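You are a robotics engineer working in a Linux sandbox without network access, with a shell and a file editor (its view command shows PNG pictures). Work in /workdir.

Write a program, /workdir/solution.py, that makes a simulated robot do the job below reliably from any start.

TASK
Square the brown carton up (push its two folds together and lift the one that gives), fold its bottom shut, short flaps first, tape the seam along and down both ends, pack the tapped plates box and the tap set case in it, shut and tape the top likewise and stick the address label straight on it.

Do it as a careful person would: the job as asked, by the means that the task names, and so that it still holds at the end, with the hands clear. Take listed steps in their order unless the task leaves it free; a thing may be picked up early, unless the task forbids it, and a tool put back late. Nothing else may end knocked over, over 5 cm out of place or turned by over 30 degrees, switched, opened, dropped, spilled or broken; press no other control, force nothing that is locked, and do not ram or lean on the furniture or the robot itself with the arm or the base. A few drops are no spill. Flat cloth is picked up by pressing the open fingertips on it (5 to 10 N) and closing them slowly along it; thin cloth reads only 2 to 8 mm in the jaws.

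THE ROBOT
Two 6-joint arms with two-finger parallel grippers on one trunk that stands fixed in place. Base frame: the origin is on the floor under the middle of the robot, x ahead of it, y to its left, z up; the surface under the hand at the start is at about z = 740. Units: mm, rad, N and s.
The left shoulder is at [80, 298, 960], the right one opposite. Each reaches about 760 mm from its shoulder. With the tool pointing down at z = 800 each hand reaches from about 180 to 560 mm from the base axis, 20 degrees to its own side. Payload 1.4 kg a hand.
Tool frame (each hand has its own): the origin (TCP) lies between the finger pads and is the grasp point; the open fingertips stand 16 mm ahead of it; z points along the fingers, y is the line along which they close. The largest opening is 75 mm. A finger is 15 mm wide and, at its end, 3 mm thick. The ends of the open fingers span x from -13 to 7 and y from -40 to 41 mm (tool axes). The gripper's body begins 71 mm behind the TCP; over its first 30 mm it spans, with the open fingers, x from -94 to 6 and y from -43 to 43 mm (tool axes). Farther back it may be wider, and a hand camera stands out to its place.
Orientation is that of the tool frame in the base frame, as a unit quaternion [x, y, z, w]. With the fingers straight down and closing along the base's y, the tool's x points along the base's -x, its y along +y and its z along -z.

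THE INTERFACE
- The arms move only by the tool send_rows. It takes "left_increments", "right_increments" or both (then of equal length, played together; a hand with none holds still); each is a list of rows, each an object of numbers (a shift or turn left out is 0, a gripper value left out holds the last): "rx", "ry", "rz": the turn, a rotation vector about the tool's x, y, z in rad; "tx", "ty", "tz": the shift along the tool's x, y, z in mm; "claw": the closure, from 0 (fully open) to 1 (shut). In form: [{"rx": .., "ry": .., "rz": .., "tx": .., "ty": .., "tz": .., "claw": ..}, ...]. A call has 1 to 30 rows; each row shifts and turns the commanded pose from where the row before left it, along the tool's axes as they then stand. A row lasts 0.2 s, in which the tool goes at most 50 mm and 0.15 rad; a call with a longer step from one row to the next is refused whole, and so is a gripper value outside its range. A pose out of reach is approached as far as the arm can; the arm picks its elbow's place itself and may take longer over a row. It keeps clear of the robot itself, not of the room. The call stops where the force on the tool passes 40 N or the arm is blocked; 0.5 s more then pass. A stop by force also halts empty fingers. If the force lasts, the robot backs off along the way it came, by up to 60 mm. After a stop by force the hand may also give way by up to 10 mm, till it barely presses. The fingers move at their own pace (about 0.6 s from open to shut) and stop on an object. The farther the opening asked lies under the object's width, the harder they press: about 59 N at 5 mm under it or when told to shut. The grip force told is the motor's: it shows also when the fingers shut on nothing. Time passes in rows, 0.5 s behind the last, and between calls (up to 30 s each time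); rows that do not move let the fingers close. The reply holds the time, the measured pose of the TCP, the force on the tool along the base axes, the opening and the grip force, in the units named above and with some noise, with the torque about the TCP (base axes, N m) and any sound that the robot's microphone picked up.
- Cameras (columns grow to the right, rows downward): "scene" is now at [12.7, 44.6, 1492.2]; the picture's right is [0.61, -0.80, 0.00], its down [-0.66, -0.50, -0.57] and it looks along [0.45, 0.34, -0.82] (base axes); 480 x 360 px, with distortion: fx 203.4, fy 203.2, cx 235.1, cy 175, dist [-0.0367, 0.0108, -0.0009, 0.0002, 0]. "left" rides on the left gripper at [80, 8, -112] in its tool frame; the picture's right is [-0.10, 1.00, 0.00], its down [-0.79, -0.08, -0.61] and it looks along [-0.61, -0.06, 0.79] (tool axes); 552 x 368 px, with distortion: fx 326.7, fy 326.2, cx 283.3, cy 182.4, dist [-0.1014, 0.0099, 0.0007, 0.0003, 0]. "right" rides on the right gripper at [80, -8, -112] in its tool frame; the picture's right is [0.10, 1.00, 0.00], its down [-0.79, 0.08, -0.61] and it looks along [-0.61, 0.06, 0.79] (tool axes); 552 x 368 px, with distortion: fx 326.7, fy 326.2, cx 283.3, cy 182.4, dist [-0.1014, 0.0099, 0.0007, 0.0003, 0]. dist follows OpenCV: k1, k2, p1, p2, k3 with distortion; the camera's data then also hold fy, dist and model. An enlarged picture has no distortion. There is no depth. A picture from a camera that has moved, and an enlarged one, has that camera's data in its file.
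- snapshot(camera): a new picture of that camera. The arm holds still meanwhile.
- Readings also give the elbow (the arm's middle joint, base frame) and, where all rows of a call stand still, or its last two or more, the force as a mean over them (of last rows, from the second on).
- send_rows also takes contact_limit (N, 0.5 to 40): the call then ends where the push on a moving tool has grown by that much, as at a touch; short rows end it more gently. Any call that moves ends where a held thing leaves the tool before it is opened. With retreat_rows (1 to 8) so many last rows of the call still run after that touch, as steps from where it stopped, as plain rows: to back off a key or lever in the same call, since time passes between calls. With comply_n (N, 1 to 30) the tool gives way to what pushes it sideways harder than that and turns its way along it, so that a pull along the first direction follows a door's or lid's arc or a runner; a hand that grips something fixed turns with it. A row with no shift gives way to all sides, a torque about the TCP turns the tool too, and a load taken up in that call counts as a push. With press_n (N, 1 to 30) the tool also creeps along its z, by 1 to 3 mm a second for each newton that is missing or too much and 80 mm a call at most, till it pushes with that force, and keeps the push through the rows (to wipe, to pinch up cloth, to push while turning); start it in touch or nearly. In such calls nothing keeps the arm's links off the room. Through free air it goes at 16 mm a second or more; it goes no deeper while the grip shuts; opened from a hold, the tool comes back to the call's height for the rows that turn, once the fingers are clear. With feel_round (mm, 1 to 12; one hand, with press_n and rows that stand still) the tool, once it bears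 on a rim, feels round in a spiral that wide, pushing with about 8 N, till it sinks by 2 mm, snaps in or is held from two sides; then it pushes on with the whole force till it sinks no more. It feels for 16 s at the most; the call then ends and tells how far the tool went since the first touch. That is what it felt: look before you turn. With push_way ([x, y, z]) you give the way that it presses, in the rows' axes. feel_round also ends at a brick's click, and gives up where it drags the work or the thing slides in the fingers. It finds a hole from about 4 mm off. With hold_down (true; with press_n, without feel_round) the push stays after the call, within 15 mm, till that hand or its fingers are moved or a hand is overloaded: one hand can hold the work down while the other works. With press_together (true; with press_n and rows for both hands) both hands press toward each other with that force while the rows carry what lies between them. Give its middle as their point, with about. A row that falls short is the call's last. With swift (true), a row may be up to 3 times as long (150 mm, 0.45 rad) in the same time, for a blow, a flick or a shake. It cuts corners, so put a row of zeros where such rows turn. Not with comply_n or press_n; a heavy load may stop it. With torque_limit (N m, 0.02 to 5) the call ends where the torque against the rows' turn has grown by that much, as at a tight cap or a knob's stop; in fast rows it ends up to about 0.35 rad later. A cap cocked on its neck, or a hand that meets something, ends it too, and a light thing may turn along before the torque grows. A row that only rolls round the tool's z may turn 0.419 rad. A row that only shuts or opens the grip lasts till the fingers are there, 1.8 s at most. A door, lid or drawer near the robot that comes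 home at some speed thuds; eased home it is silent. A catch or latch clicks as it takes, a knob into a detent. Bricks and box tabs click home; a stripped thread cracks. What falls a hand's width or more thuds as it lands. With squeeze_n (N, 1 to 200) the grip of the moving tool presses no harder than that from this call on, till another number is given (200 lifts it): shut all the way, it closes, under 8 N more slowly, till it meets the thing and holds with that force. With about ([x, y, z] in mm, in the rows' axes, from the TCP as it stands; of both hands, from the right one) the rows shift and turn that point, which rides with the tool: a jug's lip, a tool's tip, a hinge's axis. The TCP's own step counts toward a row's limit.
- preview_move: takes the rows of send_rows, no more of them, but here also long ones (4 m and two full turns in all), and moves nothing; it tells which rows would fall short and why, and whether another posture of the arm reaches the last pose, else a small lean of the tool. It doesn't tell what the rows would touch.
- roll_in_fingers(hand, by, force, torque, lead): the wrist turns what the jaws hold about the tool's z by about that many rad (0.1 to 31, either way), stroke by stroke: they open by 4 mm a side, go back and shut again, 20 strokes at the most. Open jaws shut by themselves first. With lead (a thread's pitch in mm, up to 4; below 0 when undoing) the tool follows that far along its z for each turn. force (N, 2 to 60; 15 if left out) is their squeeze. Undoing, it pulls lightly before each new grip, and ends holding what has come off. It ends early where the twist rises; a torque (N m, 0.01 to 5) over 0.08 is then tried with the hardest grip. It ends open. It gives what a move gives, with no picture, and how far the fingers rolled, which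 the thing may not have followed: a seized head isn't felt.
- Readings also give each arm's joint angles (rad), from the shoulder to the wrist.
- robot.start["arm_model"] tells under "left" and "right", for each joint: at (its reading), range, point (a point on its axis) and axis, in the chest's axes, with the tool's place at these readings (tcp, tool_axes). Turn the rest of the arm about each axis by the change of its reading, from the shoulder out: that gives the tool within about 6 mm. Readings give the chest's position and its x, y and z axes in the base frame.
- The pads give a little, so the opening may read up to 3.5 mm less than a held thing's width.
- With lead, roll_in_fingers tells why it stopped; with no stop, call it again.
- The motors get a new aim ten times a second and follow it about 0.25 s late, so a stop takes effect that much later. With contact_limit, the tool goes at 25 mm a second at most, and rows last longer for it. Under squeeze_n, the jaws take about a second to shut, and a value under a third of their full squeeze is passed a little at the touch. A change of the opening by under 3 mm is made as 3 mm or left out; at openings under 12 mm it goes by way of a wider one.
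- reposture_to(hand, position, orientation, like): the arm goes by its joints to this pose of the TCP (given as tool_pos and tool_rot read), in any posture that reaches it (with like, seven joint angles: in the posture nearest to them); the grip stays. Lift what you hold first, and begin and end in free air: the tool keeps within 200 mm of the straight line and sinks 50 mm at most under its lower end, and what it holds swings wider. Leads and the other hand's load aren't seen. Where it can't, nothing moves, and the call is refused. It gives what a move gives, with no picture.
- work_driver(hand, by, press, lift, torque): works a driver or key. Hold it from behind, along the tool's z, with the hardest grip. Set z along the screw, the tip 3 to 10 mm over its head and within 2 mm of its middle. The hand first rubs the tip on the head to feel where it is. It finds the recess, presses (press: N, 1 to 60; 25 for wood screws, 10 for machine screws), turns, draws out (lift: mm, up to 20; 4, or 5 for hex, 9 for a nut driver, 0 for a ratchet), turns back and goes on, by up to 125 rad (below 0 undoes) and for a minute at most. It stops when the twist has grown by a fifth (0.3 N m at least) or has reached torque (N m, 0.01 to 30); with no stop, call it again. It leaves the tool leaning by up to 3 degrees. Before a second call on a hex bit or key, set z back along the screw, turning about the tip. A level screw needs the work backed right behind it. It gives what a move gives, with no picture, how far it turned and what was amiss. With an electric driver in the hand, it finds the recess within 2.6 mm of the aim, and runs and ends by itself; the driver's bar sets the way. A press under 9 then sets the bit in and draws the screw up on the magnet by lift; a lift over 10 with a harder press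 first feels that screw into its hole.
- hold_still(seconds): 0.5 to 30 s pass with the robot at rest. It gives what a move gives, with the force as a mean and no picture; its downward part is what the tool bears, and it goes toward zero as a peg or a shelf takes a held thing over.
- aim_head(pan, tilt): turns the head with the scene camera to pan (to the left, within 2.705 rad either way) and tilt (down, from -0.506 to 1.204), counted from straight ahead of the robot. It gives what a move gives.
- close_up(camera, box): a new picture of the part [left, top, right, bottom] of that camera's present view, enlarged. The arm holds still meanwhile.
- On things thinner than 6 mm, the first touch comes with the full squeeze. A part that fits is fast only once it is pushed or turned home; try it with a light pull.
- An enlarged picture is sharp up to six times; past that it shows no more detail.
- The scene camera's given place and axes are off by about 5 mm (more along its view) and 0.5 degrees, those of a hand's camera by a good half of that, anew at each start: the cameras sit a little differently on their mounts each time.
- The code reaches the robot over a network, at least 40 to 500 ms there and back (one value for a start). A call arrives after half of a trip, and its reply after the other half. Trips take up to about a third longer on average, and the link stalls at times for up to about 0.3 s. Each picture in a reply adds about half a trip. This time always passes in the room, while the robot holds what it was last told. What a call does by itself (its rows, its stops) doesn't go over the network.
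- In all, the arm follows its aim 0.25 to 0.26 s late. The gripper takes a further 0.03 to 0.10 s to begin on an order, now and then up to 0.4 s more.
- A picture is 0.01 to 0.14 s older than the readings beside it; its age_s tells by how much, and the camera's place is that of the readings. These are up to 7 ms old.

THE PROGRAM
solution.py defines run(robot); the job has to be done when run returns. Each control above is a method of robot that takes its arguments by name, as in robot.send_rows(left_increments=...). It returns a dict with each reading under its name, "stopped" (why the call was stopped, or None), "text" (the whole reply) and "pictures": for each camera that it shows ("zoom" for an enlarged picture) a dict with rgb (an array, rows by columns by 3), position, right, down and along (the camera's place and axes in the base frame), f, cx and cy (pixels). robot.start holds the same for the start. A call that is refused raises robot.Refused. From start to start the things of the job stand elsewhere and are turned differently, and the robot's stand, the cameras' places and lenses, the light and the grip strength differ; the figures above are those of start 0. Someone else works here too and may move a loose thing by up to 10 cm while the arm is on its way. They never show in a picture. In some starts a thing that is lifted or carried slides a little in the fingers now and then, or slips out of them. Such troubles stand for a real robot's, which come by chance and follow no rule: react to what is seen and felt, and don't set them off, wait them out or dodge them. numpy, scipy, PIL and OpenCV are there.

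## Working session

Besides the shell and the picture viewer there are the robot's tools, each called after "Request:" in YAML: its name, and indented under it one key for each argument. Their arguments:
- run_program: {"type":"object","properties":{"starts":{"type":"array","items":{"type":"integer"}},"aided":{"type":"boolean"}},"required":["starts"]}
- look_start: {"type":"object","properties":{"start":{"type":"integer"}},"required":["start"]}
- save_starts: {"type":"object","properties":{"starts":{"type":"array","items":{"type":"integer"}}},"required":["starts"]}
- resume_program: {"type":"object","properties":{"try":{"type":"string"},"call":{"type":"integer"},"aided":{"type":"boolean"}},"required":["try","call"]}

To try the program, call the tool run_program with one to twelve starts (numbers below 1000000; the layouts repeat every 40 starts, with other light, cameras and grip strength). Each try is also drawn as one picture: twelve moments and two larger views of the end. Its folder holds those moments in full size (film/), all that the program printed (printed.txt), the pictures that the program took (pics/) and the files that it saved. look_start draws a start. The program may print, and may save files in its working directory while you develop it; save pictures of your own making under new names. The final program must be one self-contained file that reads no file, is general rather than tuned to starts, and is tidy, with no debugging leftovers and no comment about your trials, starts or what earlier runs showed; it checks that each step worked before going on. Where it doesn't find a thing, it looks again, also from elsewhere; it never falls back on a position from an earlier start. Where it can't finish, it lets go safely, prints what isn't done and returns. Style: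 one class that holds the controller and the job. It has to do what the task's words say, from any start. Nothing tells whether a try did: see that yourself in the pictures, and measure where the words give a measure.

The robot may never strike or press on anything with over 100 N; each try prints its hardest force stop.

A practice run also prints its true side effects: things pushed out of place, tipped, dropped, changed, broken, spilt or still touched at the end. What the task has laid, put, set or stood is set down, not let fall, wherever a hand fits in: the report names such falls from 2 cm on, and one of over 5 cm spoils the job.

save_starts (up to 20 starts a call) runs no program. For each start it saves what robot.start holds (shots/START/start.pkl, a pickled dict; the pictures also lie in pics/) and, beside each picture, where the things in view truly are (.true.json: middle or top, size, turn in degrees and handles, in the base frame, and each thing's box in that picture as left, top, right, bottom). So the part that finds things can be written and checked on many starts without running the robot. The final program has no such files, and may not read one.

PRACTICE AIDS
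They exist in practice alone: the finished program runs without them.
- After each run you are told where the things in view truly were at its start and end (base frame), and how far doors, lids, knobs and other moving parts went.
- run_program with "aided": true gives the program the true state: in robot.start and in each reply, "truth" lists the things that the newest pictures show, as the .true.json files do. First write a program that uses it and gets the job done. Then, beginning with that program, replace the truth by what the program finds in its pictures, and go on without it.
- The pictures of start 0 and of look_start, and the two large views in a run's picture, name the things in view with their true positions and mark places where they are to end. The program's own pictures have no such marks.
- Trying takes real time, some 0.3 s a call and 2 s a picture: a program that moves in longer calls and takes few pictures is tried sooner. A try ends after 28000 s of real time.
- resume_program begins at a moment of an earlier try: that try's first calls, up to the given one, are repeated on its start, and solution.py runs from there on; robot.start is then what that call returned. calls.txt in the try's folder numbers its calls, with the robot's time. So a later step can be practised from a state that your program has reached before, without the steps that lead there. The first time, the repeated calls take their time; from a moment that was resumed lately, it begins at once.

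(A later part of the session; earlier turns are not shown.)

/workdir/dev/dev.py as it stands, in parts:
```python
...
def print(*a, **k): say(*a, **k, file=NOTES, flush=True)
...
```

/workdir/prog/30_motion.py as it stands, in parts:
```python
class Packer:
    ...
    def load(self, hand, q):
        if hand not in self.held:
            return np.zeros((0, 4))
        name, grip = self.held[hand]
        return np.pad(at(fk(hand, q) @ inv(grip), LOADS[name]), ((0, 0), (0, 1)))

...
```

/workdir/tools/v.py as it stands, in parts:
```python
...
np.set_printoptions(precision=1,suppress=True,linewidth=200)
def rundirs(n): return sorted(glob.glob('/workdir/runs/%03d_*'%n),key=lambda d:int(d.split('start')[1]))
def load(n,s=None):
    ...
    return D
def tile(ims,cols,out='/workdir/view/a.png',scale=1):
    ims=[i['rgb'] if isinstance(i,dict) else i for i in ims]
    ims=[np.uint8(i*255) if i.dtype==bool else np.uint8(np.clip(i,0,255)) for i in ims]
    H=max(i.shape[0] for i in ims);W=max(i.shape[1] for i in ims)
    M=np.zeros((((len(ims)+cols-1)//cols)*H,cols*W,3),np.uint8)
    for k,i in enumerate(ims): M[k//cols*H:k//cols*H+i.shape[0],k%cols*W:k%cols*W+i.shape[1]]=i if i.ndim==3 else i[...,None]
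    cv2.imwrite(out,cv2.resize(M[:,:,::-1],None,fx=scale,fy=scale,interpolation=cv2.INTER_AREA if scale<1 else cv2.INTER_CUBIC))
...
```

Request:
run_program:
  starts: [30,31,32,33,34,35,36,37,38,39]
  aided: false

```text
start 30: the program ran to its end; ended at 1555 s after 683 calls; force stops 0; side effects: none; picture: runs/102_start30/film.png
truly, at the start (base frame, mm): brown carton middle [431.0, -74.0, 742.0], turned -67.0 degrees; tapped plates box middle [481.0, 139.0, 762.0], turned 31.0 degrees; brown carton inside top [394.0, -90.0, 813.0], turned -67.0 degrees; tap set case middle [491.0, 290.0, 754.0], turned -149.0 degrees; address label middle [679.0, 188.0, 815.0], turned -102.0 degrees; brown carton left bottom flap middle [348.0, -77.0, 748.0], turned to 0.0 degrees (shut 90.0, open 0.0); brown carton front bottom flap middle [356.0, -106.0, 742.0], turned to 0.0 degrees (shut 90.0, open 0.0); brown carton left wall middle [419.0, -47.0, 748.0], turned to 2.0 degrees (shut 90.0, open 0.0); brown carton back bottom flap middle [411.0, -235.0, 751.0], turned to 0.0 degrees (shut 90.0, open 0.0); brown carton left top flap middle [490.0, -16.0, 748.0], turned to 0.0 degrees (shut 90.0, open 0.0); brown carton back wall middle [486.0, -203.0, 751.0], turned to 178.0 degrees (shut 90.0, open 0.0); brown carton front top flap middle [505.0, -42.0, 742.0], turned to 0.0 degrees (shut 90.0, open 0.0); brown carton back top flap middle [560.0, -171.0, 751.0], turned to 0.0 degrees (shut 90.0, open 0.0); red tape gun middle [471.0, -395.0, 769.0], turned 11.0 degrees; label feeder middle [705.0, 183.0, 777.0], turned -102.0 degrees; knurled thumb nut middle [153.0, 508.0, 773.0], turned 0.0 degrees
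truly, at the end (base frame, mm): tapped plates box middle [375.0, -51.0, 769.0], turned -35.0 degrees; address label middle [423.0, -18.0, 835.0], turned -126.0 degrees; knurled thumb nut middle [213.0, 508.0, 773.0], turned 0.0 degrees; thick washer middle [213.0, 451.0, 774.0], turned 0.0 degrees; knurled thumb nut middle [153.0, 508.0, 773.0], turned 0.0 degrees; drill bush middle [213.0, 565.0, 759.0], turned 0.0 degrees; jig parts board middle [183.0, 565.0, 759.0], turned 0.0 degrees; red tape gun middle [476.0, -390.0, 769.0], turned 11.0 degrees; jig base middle [-17.0, 495.0, 780.0], turned 0.0 degrees; bush plate middle [-17.0, 645.0, 761.0], turned 0.0 degrees
truly, parts that move: brown carton left bottom flap turns from 90 (shut) to 0 (open) degrees: 0 at the start, -0.6 to 101.7 on the way, 89.7 at the end; brown carton front bottom flap turns from 90 (shut) to 0 (open) degrees: 0 at the start, 0 to 90.4 on the way, 90 at the end; brown carton left wall turns from 90 (shut) to 0 (open) degrees: 2 at the start, 2 to 135 on the way, 88.4 at the end; brown carton back bottom flap turns from 90 (shut) to 0 (open) degrees: 0 at the start, 0 to 90.4 on the way, 90 at the end; brown carton left top flap turns from 90 (shut) to 0 (open) degrees: 0 at the start, -0.5 to 97.1 on the way, 90 at the end; brown carton back wall turns from 90 (shut) to 0 (open) degrees: 178 at the start, 45 to 178 on the way, 91.6 at the end; brown carton front top flap turns from 90 (shut) to 0 (open) degrees: 0 at the start, -1.2 to 90.4 on the way, 90.3 at the end; brown carton back top flap turns from 90 (shut) to 0 (open) degrees: 0 at the start, -0.9 to 90.4 on the way, 90.2 at the end
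The carton is packed, taped and labelled.

start 31: the program ran to its end; ended at 1385 s after 724 calls; force stops 0; side effects: none; picture: runs/102_start31/film.png
truly, at the start (base frame, mm): brown carton middle [405.0, -69.0, 742.0], turned -105.0 degrees; tapped plates box middle [358.0, 169.0, 762.0], turned 101.0 degrees; brown carton inside top [367.0, -59.0, 813.0], turned -105.0 degrees; tap set case middle [482.0, 253.0, 754.0], turned 79.0 degrees; address label middle [592.0, 267.0, 815.0], turned -107.0 degrees; brown carton front bottom flap middle [327.0, -48.0, 742.0], turned to 0.0 degrees (shut 90.0, open 0.0); brown carton left bottom flap middle [338.0, -20.0, 748.0], turned to 0.0 degrees (shut 90.0, open 0.0); brown carton back bottom flap middle [291.0, -183.0, 751.0], turned to 0.0 degrees (shut 90.0, open 0.0); brown carton left wall middle [413.0, -40.0, 748.0], turned to 2.0 degrees (shut 90.0, open 0.0); brown carton back wall middle [369.0, -204.0, 751.0], turned to 178.0 degrees (shut 90.0, open 0.0); brown carton left top flap middle [488.0, -60.0, 748.0], turned to 0.0 degrees (shut 90.0, open 0.0); brown carton front top flap middle [484.0, -90.0, 742.0], turned to 0.0 degrees (shut 90.0, open 0.0); brown carton back top flap middle [448.0, -225.0, 751.0], turned to 0.0 degrees (shut 90.0, open 0.0); label feeder middle [617.0, 259.0, 777.0], turned -107.0 degrees; thick washer middle [103.0, 501.0, 774.0], turned 0.0 degrees; red tape gun middle [466.0, -372.0, 769.0], turned 6.0 degrees
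truly, at the end (base frame, mm): brown carton middle [456.0, 15.0, 787.0], turned -35.0 degrees; tapped plates box middle [370.0, -50.0, 769.0], turned 142.0 degrees; address label middle [425.0, -20.0, 835.0], turned -126.0 degrees; thick washer middle [163.0, 501.0, 774.0], turned 0.0 degrees; knurled thumb nut middle [163.0, 558.0, 773.0], turned 0.0 degrees; jig parts board middle [133.0, 615.0, 759.0], turned 0.0 degrees; red tape gun middle [469.0, -370.0, 769.0], turned 7.0 degrees; jig base middle [-67.0, 545.0, 780.0], turned 0.0 degrees
truly, parts that move: brown carton front bottom flap turns from 90 (shut) to 0 (open) degrees: 0 at the start, 0 to 90.4 on the way, 90 at the end; brown carton left bottom flap turns from 90 (shut) to 0 (open) degrees: 0 at the start, -1.4 to 99.1 on the way, 89.7 at the end; brown carton back bottom flap turns from 90 (shut) to 0 (open) degrees: 0 at the start, 0 to 90.4 on the way, 90 at the end; brown carton left wall turns from 90 (shut) to 0 (open) degrees: 2 at the start, 2 to 135 on the way, 89.2 at the end; brown carton back wall turns from 90 (shut) to 0 (open) degrees: 178 at the start, 45 to 178 on the way, 90.8 at the end; brown carton left top flap turns from 90 (shut) to 0 (open) degrees: 0 at the start, -0.5 to 99.2 on the way, 90 at the end; brown carton front top flap turns from 90 (shut) to 0 (open) degrees: 0 at the start, -1 to 90.4 on the way, 90.3 at the end; brown carton back top flap turns from 90 (shut) to 0 (open) degrees: 0 at the start, -1.1 to 90.4 on the way, 90.3 at the end
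Trouble: stopped in row 6 (left hand): the held thing left the tool; the commanded pose is now the measured one
The carton is packed, taped and labelled.

start 32: the program ran to its end; ended at 1353 s after 696 calls; force stops 0; side effects: none; picture: runs/102_start32/film.png
truly, at the start (base frame, mm): brown carton middle [443.0, -79.0, 742.0], turned -93.0 degrees; tapped plates box middle [546.0, 145.0, 762.0], turned -173.0 degrees; brown carton inside top [404.0, -78.0, 813.0], turned -93.0 degrees; tap set case middle [375.0, 164.0, 754.0], turned 176.0 degrees; address label middle [549.0, 287.0, 815.0], turned -100.0 degrees; brown carton front bottom flap middle [362.0, -76.0, 742.0], turned to 0.0 degrees (shut 90.0, open 0.0); brown carton left bottom flap middle [367.0, -46.0, 748.0], turned to 0.0 degrees (shut 90.0, open 0.0); brown carton back bottom flap middle [355.0, -215.0, 751.0], turned to 0.0 degrees (shut 90.0, open 0.0); brown carton left wall middle [445.0, -49.0, 748.0], turned to 2.0 degrees (shut 90.0, open 0.0); brown carton back wall middle [437.0, -219.0, 751.0], turned to 178.0 degrees (shut 90.0, open 0.0); label feeder middle [574.0, 282.0, 777.0], turned -100.0 degrees; brown carton left top flap middle [522.0, -53.0, 748.0], turned to 0.0 degrees (shut 90.0, open 0.0); brown carton front top flap middle [524.0, -83.0, 742.0], turned to 0.0 degrees (shut 90.0, open 0.0); thick washer middle [213.0, 451.0, 774.0], turned 0.0 degrees; brown carton back top flap middle [518.0, -223.0, 751.0], turned to 0.0 degrees (shut 90.0, open 0.0); red tape gun middle [501.0, -426.0, 769.0], turned 10.0 degrees
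truly, at the end (base frame, mm): brown carton middle [445.0, 30.0, 787.0], turned -34.0 degrees; tapped plates box middle [372.0, -44.0, 769.0], turned 148.0 degrees; address label middle [418.0, -10.0, 835.0], turned -124.0 degrees; knurled thumb nut middle [213.0, 508.0, 773.0], turned 0.0 degrees; thick washer middle [213.0, 451.0, 774.0], turned 0.0 degrees; knurled thumb nut middle [153.0, 508.0, 773.0], turned 0.0 degrees; drill bush middle [213.0, 565.0, 759.0], turned 0.0 degrees; jig parts board middle [183.0, 565.0, 759.0], turned 0.0 degrees; red tape gun middle [506.0, -424.0, 769.0], turned 10.0 degrees; jig base middle [-17.0, 495.0, 780.0], turned 0.0 degrees; bush plate middle [-17.0, 645.0, 761.0], turned 0.0 degrees; plate rest middle [-17.0, 645.0, 748.0], turned 0.0 degrees
truly, parts that move: brown carton front bottom flap turns from 90 (shut) to 0 (open) degrees: 0 at the start, 0 to 90.4 on the way, 90 at the end; brown carton left bottom flap turns from 90 (shut) to 0 (open) degrees: 0 at the start, -0.9 to 99.9 on the way, 89.7 at the end; brown carton back bottom flap turns from 90 (shut) to 0 (open) degrees: 0 at the start, 0 to 90.4 on the way, 90 at the end; brown carton left wall turns from 90 (shut) to 0 (open) degrees: 2 at the start, 2 to 135 on the way, 87.8 at the end; brown carton back wall turns from 90 (shut) to 0 (open) degrees: 178 at the start, 45 to 178 on the way, 92.2 at the end; brown carton left top flap turns from 90 (shut) to 0 (open) degrees: 0 at the start, 0 to 97.3 on the way, 90 at the end; brown carton front top flap turns from 90 (shut) to 0 (open) degrees: 0 at the start, -1 to 90.4 on the way, 90.3 at the end; brown carton back top flap turns from 90 (shut) to 0 (open) degrees: 0 at the start, -1.2 to 90.4 on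 the way, 90.2 at the end
The carton is packed, taped and labelled.

start 33: the program ran to its end; ended at 1546 s after 722 calls; force stops 0; side effects: none; picture: runs/102_start33/film.png
truly, at the start (base frame, mm): brown carton middle [453.0, -34.0, 742.0], turned -93.0 degrees; tapped plates box middle [282.0, 164.0, 762.0], turned -86.0 degrees; brown carton inside top [413.0, -33.0, 813.0], turned -93.0 degrees; tap set case middle [470.0, 175.0, 754.0], turned 17.0 degrees; address label middle [544.0, 307.0, 815.0], turned -60.0 degrees; brown carton front bottom flap middle [372.0, -31.0, 742.0], turned to 0.0 degrees (shut 90.0, open 0.0); brown carton back bottom flap middle [365.0, -170.0, 751.0], turned to 0.0 degrees (shut 90.0, open 0.0); brown carton left bottom flap middle [377.0, -1.0, 748.0], turned to 0.0 degrees (shut 90.0, open 0.0); brown carton back wall middle [447.0, -174.0, 751.0], turned to 178.0 degrees (shut 90.0, open 0.0); brown carton left wall middle [454.0, -4.0, 748.0], turned to 2.0 degrees (shut 90.0, open 0.0); brown carton front top flap middle [534.0, -38.0, 742.0], turned to 0.0 degrees (shut 90.0, open 0.0); brown carton left top flap middle [532.0, -8.0, 748.0], turned to 0.0 degrees (shut 90.0, open 0.0); brown carton back top flap middle [528.0, -178.0, 751.0], turned to 0.0 degrees (shut 90.0, open 0.0); label feeder middle [567.0, 320.0, 777.0], turned -60.0 degrees; leaflet middle [667.0, -8.0, 873.0], turned -92.0 degrees; red tape gun middle [439.0, -386.0, 769.0], turned 13.0 degrees
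truly, at the end (base frame, mm): tapped plates box middle [363.0, -45.0, 769.0], turned -32.0 degrees; address label middle [409.0, -10.0, 835.0], turned -124.0 degrees; thick washer middle [163.0, 501.0, 774.0], turned 0.0 degrees; knurled thumb nut middle [163.0, 558.0, 773.0], turned 0.0 degrees; jig parts board middle [133.0, 615.0, 759.0], turned 0.0 degrees; red tape gun middle [444.0, -381.0, 769.0], turned 14.0 degrees; jig base middle [-67.0, 545.0, 780.0], turned 0.0 degrees; label feeder middle [567.0, 320.0, 777.0], turned -60.0 degrees
truly, parts that move: brown carton front bottom flap turns from 90 (shut) to 0 (open) degrees: 0 at the start, 0 to 90.3 on the way, 90 at the end; brown carton back bottom flap turns from 90 (shut) to 0 (open) degrees: 0 at the start, 0 to 90.4 on the way, 90 at the end; brown carton left bottom flap turns from 90 (shut) to 0 (open) degrees: 0 at the start, -1.5 to 100.4 on the way, 89.7 at the end; brown carton back wall turns from 90 (shut) to 0 (open) degrees: 178 at the start, 45 to 178 on the way, 92.5 at the end; brown carton left wall turns from 90 (shut) to 0 (open) degrees: 2 at the start, 2 to 135 on the way, 87.5 at the end; brown carton front top flap turns from 90 (shut) to 0 (open) degrees: 0 at the start, -0.4 to 90.4 on the way, 90.3 at the end; brown carton left top flap turns from 90 (shut) to 0 (open) degrees: 0 at the start, -0.1 to 99 on the way, 90 at the end; brown carton back top flap turns from 90 (shut) to 0 (open) degrees: 0 at the start, -0.5 to 90.4 on the way, 90.2 at the end
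The carton is packed, taped and labelled.

start 34: the program ran to its end; ended at 1266 s after 680 calls; force stops 0; side effects: none; picture: runs/102_start34/film.png
truly, at the start (base frame, mm): brown carton middle [438.0, -79.0, 742.0], turned -78.0 degrees; tapped plates box middle [409.0, 122.0, 762.0], turned 3.0 degrees; brown carton inside top [400.0, -87.0, 813.0], turned -78.0 degrees; tap set case middle [545.0, 220.0, 754.0], turned -35.0 degrees; address label middle [672.0, 189.0, 815.0], turned -98.0 degrees; brown carton left bottom flap middle [356.0, -66.0, 748.0], turned to 0.0 degrees (shut 90.0, open 0.0); brown carton front bottom flap middle [359.0, -96.0, 742.0], turned to 0.0 degrees (shut 90.0, open 0.0); knurled thumb nut middle [213.0, 508.0, 773.0], turned 0.0 degrees; thick washer middle [213.0, 451.0, 774.0], turned 0.0 degrees; brown carton left wall middle [432.0, -49.0, 748.0], turned to 2.0 degrees (shut 90.0, open 0.0); drill bush middle [213.0, 565.0, 759.0], turned 0.0 degrees; brown carton back bottom flap middle [388.0, -233.0, 751.0], turned to 0.0 degrees (shut 90.0, open 0.0); jig parts board middle [183.0, 565.0, 759.0], turned 0.0 degrees; brown carton left top flap middle [508.0, -33.0, 748.0], turned to 0.0 degrees (shut 90.0, open 0.0); brown carton back wall middle [468.0, -215.0, 751.0], turned to 178.0 degrees (shut 90.0, open 0.0); brown carton front top flap middle [518.0, -62.0, 742.0], turned to 0.0 degrees (shut 90.0, open 0.0)
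truly, at the end (base frame, mm): brown carton middle [449.0, 21.0, 787.0], turned -36.0 degrees; tapped plates box middle [372.0, -51.0, 769.0], turned -33.0 degrees; address label middle [421.0, -20.0, 835.0], turned -126.0 degrees; knurled thumb nut middle [213.0, 508.0, 773.0], turned 0.0 degrees; thick washer middle [213.0, 451.0, 774.0], turned 0.0 degrees; knurled thumb nut middle [153.0, 508.0, 773.0], turned 0.0 degrees; drill bush middle [213.0, 565.0, 759.0], turned 0.0 degrees; jig parts board middle [183.0, 565.0, 759.0], turned 0.0 degrees; red tape gun middle [488.0, -397.0, 769.0], turned 11.0 degrees; jig base middle [-17.0, 495.0, 780.0], turned 0.0 degrees; bush plate middle [-17.0, 645.0, 761.0], turned 0.0 degrees; plate rest middle [-17.0, 645.0, 748.0], turned 0.0 degrees
truly, parts that move: brown carton left bottom flap turns from 90 (shut) to 0 (open) degrees: 0 at the start, -2.1 to 100.9 on the way, 89.7 at the end; brown carton front bottom flap turns from 90 (shut) to 0 (open) degrees: 0 at the start, 0 to 90.3 on the way, 90 at the end; brown carton left wall turns from 90 (shut) to 0 (open) degrees: 2 at the start, 2 to 135 on the way, 87.6 at the end; brown carton back bottom flap turns from 90 (shut) to 0 (open) degrees: 0 at the start, 0 to 90.4 on the way, 90 at the end; brown carton left top flap turns from 90 (shut) to 0 (open) degrees: 0 at the start, -0.4 to 98.7 on the way, 90 at the end; brown carton back wall turns from 90 (shut) to 0 (open) degrees: 178 at the start, 45 to 178 on the way, 92.4 at the end; brown carton front top flap turns from 90 (shut) to 0 (open) degrees: 0 at the start, -0.6 to 90.4 on the way, 90.3 at the end; brown carton back top flap turns from 90 (shut) to 0 (open) degrees: 0 at the start, 0 to 90.4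 on the way, 90.2 at the end
The carton is packed, taped and labelled.

start 35: the program ran to its end; ended at 1502 s after 721 calls; force stops 0; side effects: none; picture: runs/102_start35/film.png
truly, at the start (base frame, mm): brown carton middle [488.0, -13.0, 742.0], turned -95.0 degrees; tapped plates box middle [401.0, 207.0, 762.0], turned -28.0 degrees; brown carton inside top [448.0, -9.0, 813.0], turned -95.0 degrees; tap set case middle [437.0, 341.0, 754.0], turned -80.0 degrees; address label middle [604.0, 230.0, 815.0], turned -103.0 degrees; brown carton back bottom flap middle [395.0, -145.0, 751.0], turned to 0.0 degrees (shut 90.0, open 0.0); brown carton front bottom flap middle [407.0, -5.0, 742.0], turned to 0.0 degrees (shut 90.0, open 0.0); brown carton left bottom flap middle [413.0, 24.0, 748.0], turned to 0.0 degrees (shut 90.0, open 0.0); brown carton back wall middle [476.0, -152.0, 751.0], turned to 178.0 degrees (shut 90.0, open 0.0); brown carton left wall middle [490.0, 17.0, 748.0], turned to 2.0 degrees (shut 90.0, open 0.0); label feeder middle [630.0, 224.0, 777.0], turned -103.0 degrees; brown carton back top flap middle [557.0, -159.0, 751.0], turned to 0.0 degrees (shut 90.0, open 0.0); brown carton left top flap middle [568.0, 11.0, 748.0], turned to 0.0 degrees (shut 90.0, open 0.0); brown carton front top flap middle [569.0, -20.0, 742.0], turned to 0.0 degrees (shut 90.0, open 0.0); knurled thumb nut middle [153.0, 558.0, 773.0], turned 0.0 degrees; red tape gun middle [477.0, -377.0, 769.0], turned 15.0 degrees
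truly, at the end (base frame, mm): tapped plates box middle [372.0, -48.0, 769.0], turned -33.0 degrees; address label middle [423.0, -13.0, 835.0], turned -125.0 degrees; thick washer middle [213.0, 501.0, 774.0], turned 0.0 degrees; knurled thumb nut middle [213.0, 558.0, 773.0], turned 0.0 degrees; thick washer middle [153.0, 501.0, 774.0], turned 0.0 degrees; drill bush middle [213.0, 615.0, 759.0], turned 0.0 degrees; jig parts board middle [183.0, 615.0, 759.0], turned 0.0 degrees; red tape gun middle [483.0, -374.0, 769.0], turned 15.0 degrees; jig base middle [-17.0, 545.0, 780.0], turned 0.0 degrees
truly, parts that move: brown carton back bottom flap turns from 90 (shut) to 0 (open) degrees: 0 at the start, -0.5 to 90.4 on the way, 90 at the end; brown carton front bottom flap turns from 90 (shut) to 0 (open) degrees: 0 at the start, 0 to 90.4 on the way, 90 at the end; brown carton left bottom flap turns from 90 (shut) to 0 (open) degrees: 0 at the start, -0.8 to 101.4 on the way, 89.7 at the end; brown carton back wall turns from 90 (shut) to 0 (open) degrees: 178 at the start, 45 to 178 on the way, 92.7 at the end; brown carton left wall turns from 90 (shut) to 0 (open) degrees: 2 at the start, 2 to 135 on the way, 87.3 at the end; brown carton back top flap turns from 90 (shut) to 0 (open) degrees: 0 at the start, -1.8 to 90.5 on the way, 90.2 at the end; brown carton left top flap turns from 90 (shut) to 0 (open) degrees: 0 at the start, -0.2 to 97.9 on the way, 90 at the end; brown carton front top flap turns from 90 (shut) to 0 (open) degrees: 0 at the start, -1 to 90.4 on the way, 90.3 at the end
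Trouble: stopped in row 1 (left hand): the held thing left the tool; the commanded pose is now the measured one
The carton is packed, taped and labelled.

start 36: the program ran to its end; ended at 1319 s after 690 calls; force stops 0; side effects: none; picture: runs/102_start36/film.png
truly, at the start (base frame, mm): brown carton middle [362.0, -10.0, 742.0], turned -90.0 degrees; tapped plates box middle [354.0, 155.0, 762.0], turned -3.0 degrees; brown carton inside top [322.0, -10.0, 813.0], turned -90.0 degrees; tap set case middle [403.0, 334.0, 754.0], turned 130.0 degrees; address label middle [522.0, 240.0, 815.0], turned -90.0 degrees; brown carton front bottom flap middle [281.0, -10.0, 742.0], turned to 0.0 degrees (shut 90.0, open 0.0); brown carton left bottom flap middle [285.0, 20.0, 748.0], turned to 0.0 degrees (shut 90.0, open 0.0); brown carton back bottom flap middle [281.0, -150.0, 751.0], turned to 0.0 degrees (shut 90.0, open 0.0); brown carton left wall middle [362.0, 20.0, 748.0], turned to 2.0 degrees (shut 90.0, open 0.0); brown carton back wall middle [362.0, -150.0, 751.0], turned to 178.0 degrees (shut 90.0, open 0.0); brown carton left top flap middle [439.0, 20.0, 748.0], turned to 0.0 degrees (shut 90.0, open 0.0); brown carton front top flap middle [443.0, -10.0, 742.0], turned to 0.0 degrees (shut 90.0, open 0.0); brown carton back top flap middle [443.0, -150.0, 751.0], turned to 0.0 degrees (shut 90.0, open 0.0); label feeder middle [548.0, 240.0, 777.0], turned -90.0 degrees; leaflet middle [641.0, -80.0, 873.0], turned -90.0 degrees; red tape gun middle [401.0, -376.0, 769.0], turned 10.0 degrees
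truly, at the end (base frame, mm): tapped plates box middle [357.0, -53.0, 769.0], turned -37.0 degrees; address label middle [404.0, -19.0, 835.0], turned -125.0 degrees; red tape gun middle [407.0, -373.0, 769.0], turned 11.0 degrees; knurled thumb nut middle [53.0, 558.0, 773.0], turned 0.0 degrees; jig parts board middle [83.0, 615.0, 759.0], turned 0.0 degrees; label feeder middle [548.0, 240.0, 777.0], turned -90.0 degrees
truly, parts that move: brown carton front bottom flap turns from 90 (shut) to 0 (open) degrees: 0 at the start, 0 to 90.4 on the way, 90 at the end; brown carton left bottom flap turns from 90 (shut) to 0 (open) degrees: 0 at the start, -1.3 to 101.2 on the way, 89.7 at the end; brown carton back bottom flap turns from 90 (shut) to 0 (open) degrees: 0 at the start, 0 to 90.4 on the way, 90 at the end; brown carton left wall turns from 90 (shut) to 0 (open) degrees: 2 at the start, 2 to 135 on the way, 88.5 at the end; brown carton back wall turns from 90 (shut) to 0 (open) degrees: 178 at the start, 45 to 178 on the way, 91.4 at the end; brown carton left top flap turns from 90 (shut) to 0 (open) degrees: 0 at the start, -0.4 to 98.2 on the way, 90 at the end; brown carton front top flap turns from 90 (shut) to 0 (open) degrees: 0 at the start, -1.5 to 90.4 on the way, 90.3 at the end; brown carton back top flap turns from 90 (shut) to 0 (open) degrees: 0 at the start, -3.5 to 90.4 on the way, 90.2 at the end
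The carton is packed, taped and labelled.

start 37: the program ran to its end; ended at 1628 s after 707 calls; force stops 0; side effects: none; picture: runs/102_start37/film.png
truly, at the start (base frame, mm): brown carton middle [466.0, -56.0, 742.0], turned -81.0 degrees; tapped plates box middle [421.0, 230.0, 762.0], turned 42.0 degrees; brown carton inside top [427.0, -62.0, 813.0], turned -81.0 degrees; tap set case middle [570.0, 163.0, 754.0], turned -148.0 degrees; address label middle [700.0, 211.0, 815.0], turned -94.0 degrees; brown carton left bottom flap middle [385.0, -39.0, 748.0], turned to 0.0 degrees (shut 90.0, open 0.0); brown carton front bottom flap middle [386.0, -69.0, 742.0], turned to 0.0 degrees (shut 90.0, open 0.0); brown carton back bottom flap middle [408.0, -207.0, 751.0], turned to 0.0 degrees (shut 90.0, open 0.0); thick washer middle [263.0, 451.0, 774.0], turned 0.0 degrees; brown carton left wall middle [461.0, -26.0, 748.0], turned to 2.0 degrees (shut 90.0, open 0.0); brown carton back wall middle [488.0, -194.0, 751.0], turned to 178.0 degrees (shut 90.0, open 0.0); knurled thumb nut middle [263.0, 508.0, 773.0], turned 0.0 degrees; brown carton left top flap middle [538.0, -14.0, 748.0], turned to 0.0 degrees (shut 90.0, open 0.0); brown carton front top flap middle [546.0, -43.0, 742.0], turned to 0.0 degrees (shut 90.0, open 0.0); brown carton back top flap middle [569.0, -181.0, 751.0], turned to 0.0 degrees (shut 90.0, open 0.0); jig parts board middle [233.0, 565.0, 759.0], turned 0.0 degrees
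truly, at the end (base frame, mm): brown carton middle [443.0, 16.0, 787.0], turned -36.0 degrees; tapped plates box middle [368.0, -54.0, 769.0], turned -34.0 degrees; address label middle [418.0, -21.0, 835.0], turned -126.0 degrees; knurled thumb nut middle [263.0, 508.0, 773.0], turned 0.0 degrees; thick washer middle [263.0, 451.0, 774.0], turned 0.0 degrees; knurled thumb nut middle [203.0, 508.0, 773.0], turned 0.0 degrees; thick washer middle [203.0, 451.0, 774.0], turned 0.0 degrees; drill bush middle [263.0, 565.0, 759.0], turned 0.0 degrees; drill bush middle [203.0, 565.0, 759.0], turned 0.0 degrees; jig parts board middle [233.0, 565.0, 759.0], turned 0.0 degrees; jig base middle [33.0, 495.0, 780.0], turned 0.0 degrees; bush plate middle [33.0, 645.0, 761.0], turned 0.0 degrees; plate rest middle [33.0, 645.0, 748.0], turned 0.0 degrees; red tape gun middle [552.0, -425.0, 769.0], turned 9.0 degrees
truly, parts that move: brown carton left bottom flap turns from 90 (shut) to 0 (open) degrees: 0 at the start, -1.8 to 100 on the way, 89.7 at the end; brown carton front bottom flap turns from 90 (shut) to 0 (open) degrees: 0 at the start, 0 to 90.3 on the way, 90 at the end; brown carton back bottom flap turns from 90 (shut) to 0 (open) degrees: 0 at the start, 0 to 90.4 on the way, 90 at the end; brown carton left wall turns from 90 (shut) to 0 (open) degrees: 2 at the start, 2 to 135 on the way, 87.3 at the end; brown carton back wall turns from 90 (shut) to 0 (open) degrees: 178 at the start, 45 to 178 on the way, 92.7 at the end; brown carton left top flap turns from 90 (shut) to 0 (open) degrees: 0 at the start, -0.7 to 97.7 on the way, 90 at the end; brown carton front top flap turns from 90 (shut) to 0 (open) degrees: 0 at the start, -1.3 to 90.4 on the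 way, 90.3 at the end; brown carton back top flap turns from 90 (shut) to 0 (open) degrees: 0 at the start, -0.7 to 90.4 on the way, 90.2 at the end
The carton is packed, taped and labelled.

start 38: the program ran to its end; ended at 1578 s after 729 calls; force stops 0; side effects: none; picture: runs/102_start38/film.png
truly, at the start (base frame, mm): brown carton middle [498.0, -33.0, 742.0], turned -89.0 degrees; tapped plates box middle [370.0, 148.0, 762.0], turned 14.0 degrees; brown carton inside top [458.0, -34.0, 813.0], turned -89.0 degrees; tap set case middle [439.0, 279.0, 754.0], turned -104.0 degrees; address label middle [622.0, 282.0, 815.0], turned -95.0 degrees; thick washer middle [213.0, 501.0, 774.0], turned 0.0 degrees; knurled thumb nut middle [213.0, 558.0, 773.0], turned 0.0 degrees; drill bush middle [213.0, 615.0, 759.0], turned 0.0 degrees; jig parts board middle [183.0, 615.0, 759.0], turned 0.0 degrees; brown carton front bottom flap middle [416.0, -35.0, 742.0], turned to 0.0 degrees (shut 90.0, open 0.0); brown carton back bottom flap middle [420.0, -175.0, 751.0], turned to 0.0 degrees (shut 90.0, open 0.0); brown carton left bottom flap middle [419.0, -4.0, 748.0], turned to 0.0 degrees (shut 90.0, open 0.0); brown carton left wall middle [497.0, -3.0, 748.0], turned to 2.0 degrees (shut 90.0, open 0.0); brown carton back wall middle [501.0, -173.0, 751.0], turned to 178.0 degrees (shut 90.0, open 0.0); jig base middle [-17.0, 545.0, 780.0], turned 0.0 degrees; bush plate middle [-17.0, 695.0, 761.0], turned 0.0 degrees
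truly, at the end (base frame, mm): tapped plates box middle [386.0, -50.0, 769.0], turned -34.0 degrees; address label middle [431.0, -20.0, 835.0], turned -126.0 degrees; thick washer middle [213.0, 501.0, 774.0], turned 0.0 degrees; knurled thumb nut middle [213.0, 558.0, 773.0], turned 0.0 degrees; drill bush middle [213.0, 615.0, 759.0], turned 0.0 degrees; jig parts board middle [183.0, 615.0, 759.0], turned 0.0 degrees; red tape gun middle [502.0, -360.0, 769.0], turned 0.0 degrees; jig base middle [-17.0, 545.0, 780.0], turned 0.0 degrees; bush plate middle [-17.0, 695.0, 761.0], turned 0.0 degrees; plate rest middle [-17.0, 695.0, 748.0], turned 0.0 degrees
truly, parts that move: brown carton front bottom flap turns from 90 (shut) to 0 (open) degrees: 0 at the start, 0 to 90.4 on the way, 90 at the end; brown carton back bottom flap turns from 90 (shut) to 0 (open) degrees: 0 at the start, 0 to 90.4 on the way, 90 at the end; brown carton left bottom flap turns from 90 (shut) to 0 (open) degrees: 0 at the start, -1.2 to 101.3 on the way, 89.7 at the end; brown carton left wall turns from 90 (shut) to 0 (open) degrees: 2 at the start, 2 to 135 on the way, 87.3 at the end; brown carton back wall turns from 90 (shut) to 0 (open) degrees: 178 at the start, 45 to 178 on the way, 92.7 at the end; brown carton left top flap turns from 90 (shut) to 0 (open) degrees: 0 at the start, -0.2 to 98.8 on the way, 90 at the end; brown carton front top flap turns from 90 (shut) to 0 (open) degrees: 0 at the start, -0.6 to 90.4 on the way, 90.3 at the end; brown carton back top flap turns from 90 (shut) to 0 (open) degrees: 0 at the start, -0.8 to 90.4 on the way, 90.2 at the end
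The carton is packed, taped and labelled.

start 39: the program ran to its end; ended at 1382 s after 737 calls; force stops 0; side effects: none; picture: runs/102_start39/film.png
truly, at the start (base frame, mm): brown carton middle [368.0, -28.0, 742.0], turned -88.0 degrees; tapped plates box middle [314.0, 229.0, 762.0], turned -92.0 degrees; brown carton inside top [329.0, -29.0, 813.0], turned -88.0 degrees; tap set case middle [470.0, 169.0, 754.0], turned 40.0 degrees; address label middle [526.0, 324.0, 815.0], turned -87.0 degrees; brown carton front bottom flap middle [287.0, -31.0, 742.0], turned to 0.0 degrees (shut 90.0, open 0.0); brown carton left bottom flap middle [290.0, -1.0, 748.0], turned to 0.0 degrees (shut 90.0, open 0.0); brown carton back bottom flap middle [291.0, -171.0, 751.0], turned to 0.0 degrees (shut 90.0, open 0.0); brown carton left wall middle [367.0, 2.0, 748.0], turned to 2.0 degrees (shut 90.0, open 0.0); brown carton back wall middle [373.0, -168.0, 751.0], turned to 178.0 degrees (shut 90.0, open 0.0); brown carton left top flap middle [445.0, 4.0, 748.0], turned to 0.0 degrees (shut 90.0, open 0.0); brown carton front top flap middle [450.0, -26.0, 742.0], turned to 0.0 degrees (shut 90.0, open 0.0); brown carton back top flap middle [454.0, -166.0, 751.0], turned to 0.0 degrees (shut 90.0, open 0.0); label feeder middle [552.0, 325.0, 777.0], turned -87.0 degrees; red tape gun middle [442.0, -378.0, 769.0], turned 4.0 degrees; leaflet middle [671.0, 3.0, 873.0], turned -94.0 degrees
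truly, at the end (base frame, mm): tapped plates box middle [366.0, -48.0, 769.0], turned -36.0 degrees; address label middle [415.0, -15.0, 835.0], turned -124.0 degrees; thick washer middle [163.0, 501.0, 774.0], turned 0.0 degrees; knurled thumb nut middle [163.0, 558.0, 773.0], turned 0.0 degrees; jig parts board middle [133.0, 615.0, 759.0], turned 0.0 degrees; red tape gun middle [448.0, -376.0, 769.0], turned 4.0 degrees; label feeder middle [552.0, 325.0, 777.0], turned -87.0 degrees; jig base middle [-67.0, 545.0, 780.0], turned 0.0 degrees
truly, parts that move: brown carton front bottom flap turns from 90 (shut) to 0 (open) degrees: 0 at the start, 0 to 90.4 on the way, 90 at the end; brown carton left bottom flap turns from 90 (shut) to 0 (open) degrees: 0 at the start, -1.3 to 101 on the way, 89.7 at the end; brown carton back bottom flap turns from 90 (shut) to 0 (open) degrees: 0 at the start, -0.6 to 90.4 on the way, 90 at the end; brown carton left wall turns from 90 (shut) to 0 (open) degrees: 2 at the start, 2 to 135 on the way, 88.1 at the end; brown carton back wall turns from 90 (shut) to 0 (open) degrees: 178 at the start, 45 to 178 on the way, 91.9 at the end; brown carton left top flap turns from 90 (shut) to 0 (open) degrees: 0 at the start, -0.3 to 98 on the way, 90 at the end; brown carton front top flap turns from 90 (shut) to 0 (open) degrees: 0 at the start, -1.4 to 90.4 on the way, 90.3 at the end; brown carton back top flap turns from 90 (shut) to 0 (open) degrees: 0 at the start, -0.1 to 90.4 on the way, 90.2 at the end
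The carton is packed, taped and labelled.
```

```bash
cd /workdir; ls runs/102_start30 runs/102_start30/film; ls runs/102_start30/pics | wc -l; ls runs/102_start30/pics | tail -30; python3 -c "
import cv2;print(cv2.imread('runs/102_start30/film.png').shape)"; tail -5 runs/102_start30/calls.txt | cut -c1-200
```

```text
runs/102_start30:
calls.txt
film
film.png
pics
printed.txt
solution.py

runs/102_start30/film:
00_0s.png
01_45s.png
02_89s.png
03_140s.png
04_235s.png
05_371s.png
06_516s.png
07_719s.png
08_892s.png
09_1108s.png
10_1297s.png
11_1555s.png
338
686_zoom.json
686_zoom.png
687_zoom.json
687_zoom.png
688_zoom.json
688_zoom.png
690_right.json
690_right.png
693_zoom.json
693_zoom.png
694_zoom.json
694_zoom.png
697_zoom.json
697_zoom.png
702_zoom.json
702_zoom.png
714_zoom.json
714_zoom.png
716_zoom.json
716_zoom.png
728_zoom.json
728_zoom.png
729_zoom.json
729_zoom.png
730_zoom.json
730_zoom.png
732_right.json
732_right.png
746_zoom.json
746_zoom.png
(1000, 1280, 3)
679 1548.5 s send_rows
680 1549.9 s send_rows
681 1552.7 s send_rows
682 1553.8 s reposture_to
683 1554.2 s close_up
```

View /workdir/runs/102_start31/film.png

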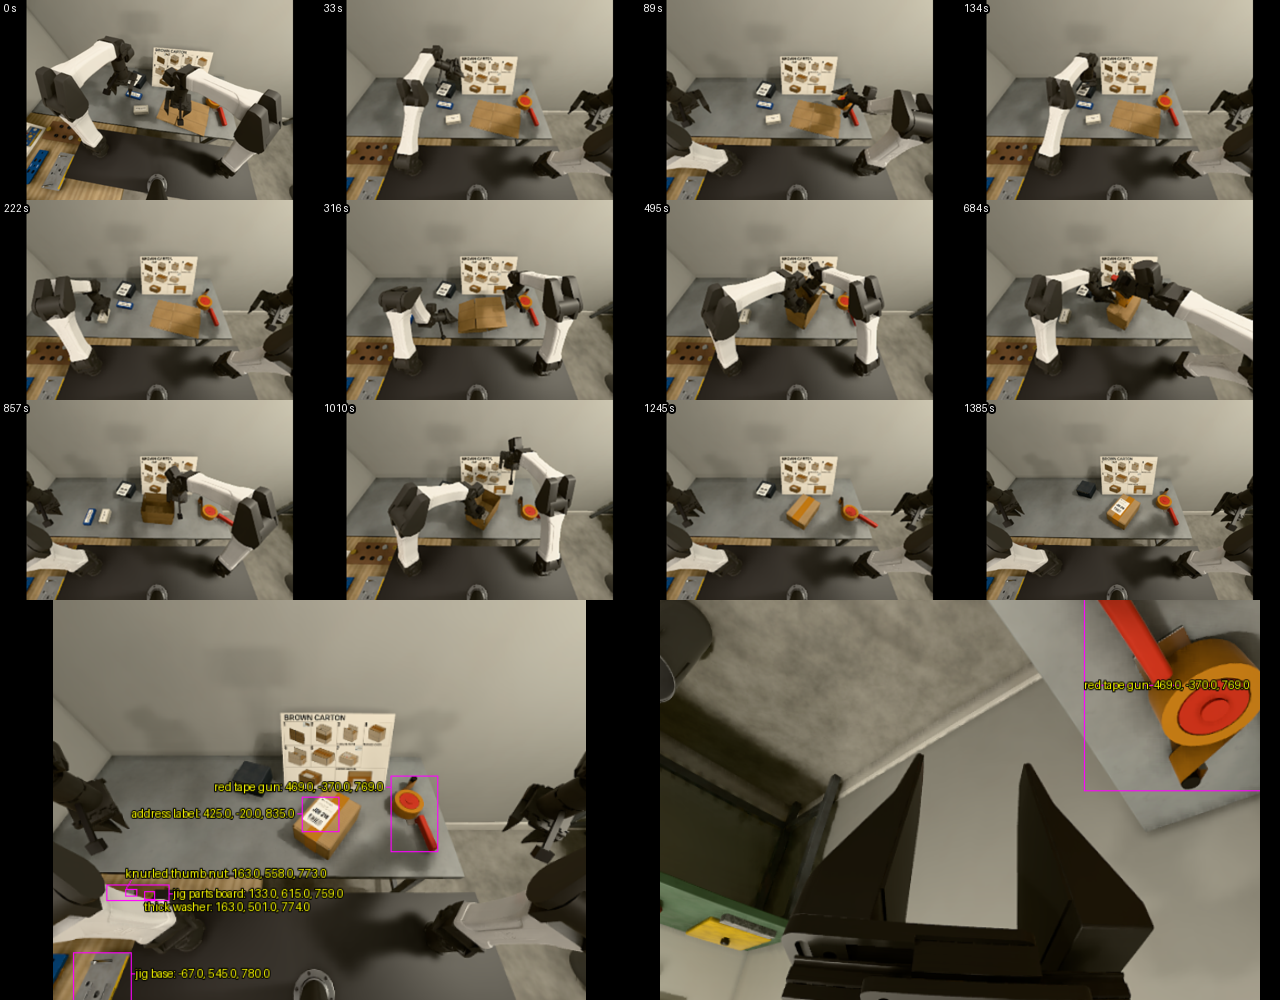

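```bash
cd /workdir && ./show taped; cat runs/102_start30/pics/690_right.json | head -c 600; echo; python3 - <<'E'
import glob,json,os
for f in sorted(glob.glob('/workdir/runs/102_start30/pics/*.json'))[60:]:
    j=json.load(open(f));b=os.path.basename(f)[:-5]
    print(b if 'zoom' not in b else b[:3]+'z',*( [[round(v) for v in j['position']]] if 'zoom' not in b else []),end=' ')
E
```

```text
    def taped(self):
        """Whether tape lies along the whole seam and down both ends. A hand's camera looks at the far end."""
        state = self.at_work()
        top = lid(state)
        near, far = (at(top, [(0, end * 104, -depth) for depth in (12, 30, 48)]) for end in (1, -1))
        seam = at(top, [(0, along, 0) for along in range(-90, 91, 15)])
        if not tape_shows(self.view(corners(carton_solid(state))), self.grey, np.r_[near, seam], top[:3, 0]):
            return False
        self.travel(R, end_outlook(state), 75)
        return tape_shows(self.picture(R), self.grey, far, top[:3, 0])

{"position": [469.8, -270.3, 966.3], "right": [-0.8399, -0.2891, -0.4592], "down": [-0.5398, 0.3592, 0.7613], "along": [-0.0551, 0.8873, -0.4578], "f": 326.7, "cx": 283.3, "cy": 182.4, "fy": 326.2, "dist": [-0.1014, 0.0099, 0.0007, 0.0003, 0], "model": "radial", "age_s": 0.035}
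153_right [338, -6, 1098] 156_right [402, 52, 1091] 159_right [288, 82, 1018] 163z 164z 165z 166z 167z 168z 169z 170z 171z 172z 174z 175z 177_left [379, 93, 976] 193z 194z 195z 196z 201z 211z 212z 213z 214z 217z 234z 238z 250z 254z 262z 266z 277z 278z 279z 280z 281z 282z 284z 294z 298z 332z 337z 373z 374z 375z 376z 378_right [311, -452, 952] 393z 395_right [385, -412, 997] 402z 451z 452z 453z 455_right [490, -267, 1036] 460z 469z 472z 482z 483z 484z 485z 486z 487z 491z 501z 502z 503z 504z 505z 506z 508z 518z 519z 520z 522_left [376, 235, 963] 528z 535z 536z 537z 538z 541_left [240, 392, 970] 546z 553z 554z 557z 587z 593z 627z 628z 629z 630z 632_right [386, -418, 996] 637z 686z 687z 688z 690_right [470, -270, 966] 693z 694z 697z 702z 714z 716z 728z 729z 730z 732_right [312, -559, 957] 746z 
```

```bash
cd /workdir && cat > tools/proof.py <<'E'
"""proof.py RUN [starts]: per start a row: bottom tape (scene, far end), packed, top tape (scene, far end), label"""
import glob,json,os,sys,cv2,numpy as np
dirs=sorted(glob.glob('/workdir/runs/%03d_*'%int(sys.argv[1])),key=lambda d:int(d.split('start')[1]))
if len(sys.argv)>2: dirs=[d for d in dirs if d.split('start')[1] in sys.argv[2:]]
rows=[]
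for d in dirs:
    F=sorted(glob.glob(d+'/pics/*[a-z].json'),key=lambda f:int(os.path.basename(f).split('_')[0]));F=[f for f in F if 'true' not in f];J=[json.load(open(f)) for f in F]
    far=[k for k,(f,j) in enumerate(zip(F,J)) if k>75 and 'right' in f and j['along'][2]>-0.72 and j['position'][0]>420 and j['position'][1]>-340 and j['along'][1]>0.3]
    def oncarton(k):
        j=J[k]
        if 'zoom' not in F[k]: return False
        v=np.array([410,-35,830])-j['position'];z=v@j['along'];u,w=j['cx']+j['f']*(v@j['right'])/z,j['cy']+j['f']*(v@j['down'])/z
        return j['f']>400 and abs(u-240)<90 and abs(w-180)<110
    lefts=[k for k,f in enumerate(F) if 'left' in f]
    packed=[k for k in range(lefts[-1],len(F)) if oncarton(k)][2]
    bottom=[k for k in far if k<packed][-1]
    label=[k for k in range(len(F)) if oncarton(k)][-2]
    ims=[cv2.resize(cv2.imread(F[k][:-5]+'.png'),(300,220),interpolation=cv2.INTER_AREA) for k in (bottom-1,bottom,packed,far[-1]-1,far[-1],label)]
    cv2.putText(ims[0],d.split('start')[1],(4,22),0,.8,(0,0,255),2);rows.append(np.hstack(ims))
cv2.imwrite('/workdir/view/a.png',np.vstack(rows))
E
python3 tools/proof.py 102 30 31 32 33 34 && cp view/a.png view/b.png && python3 tools/proof.py 102 35 36 37 38 39
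```

```text
(no output)
```

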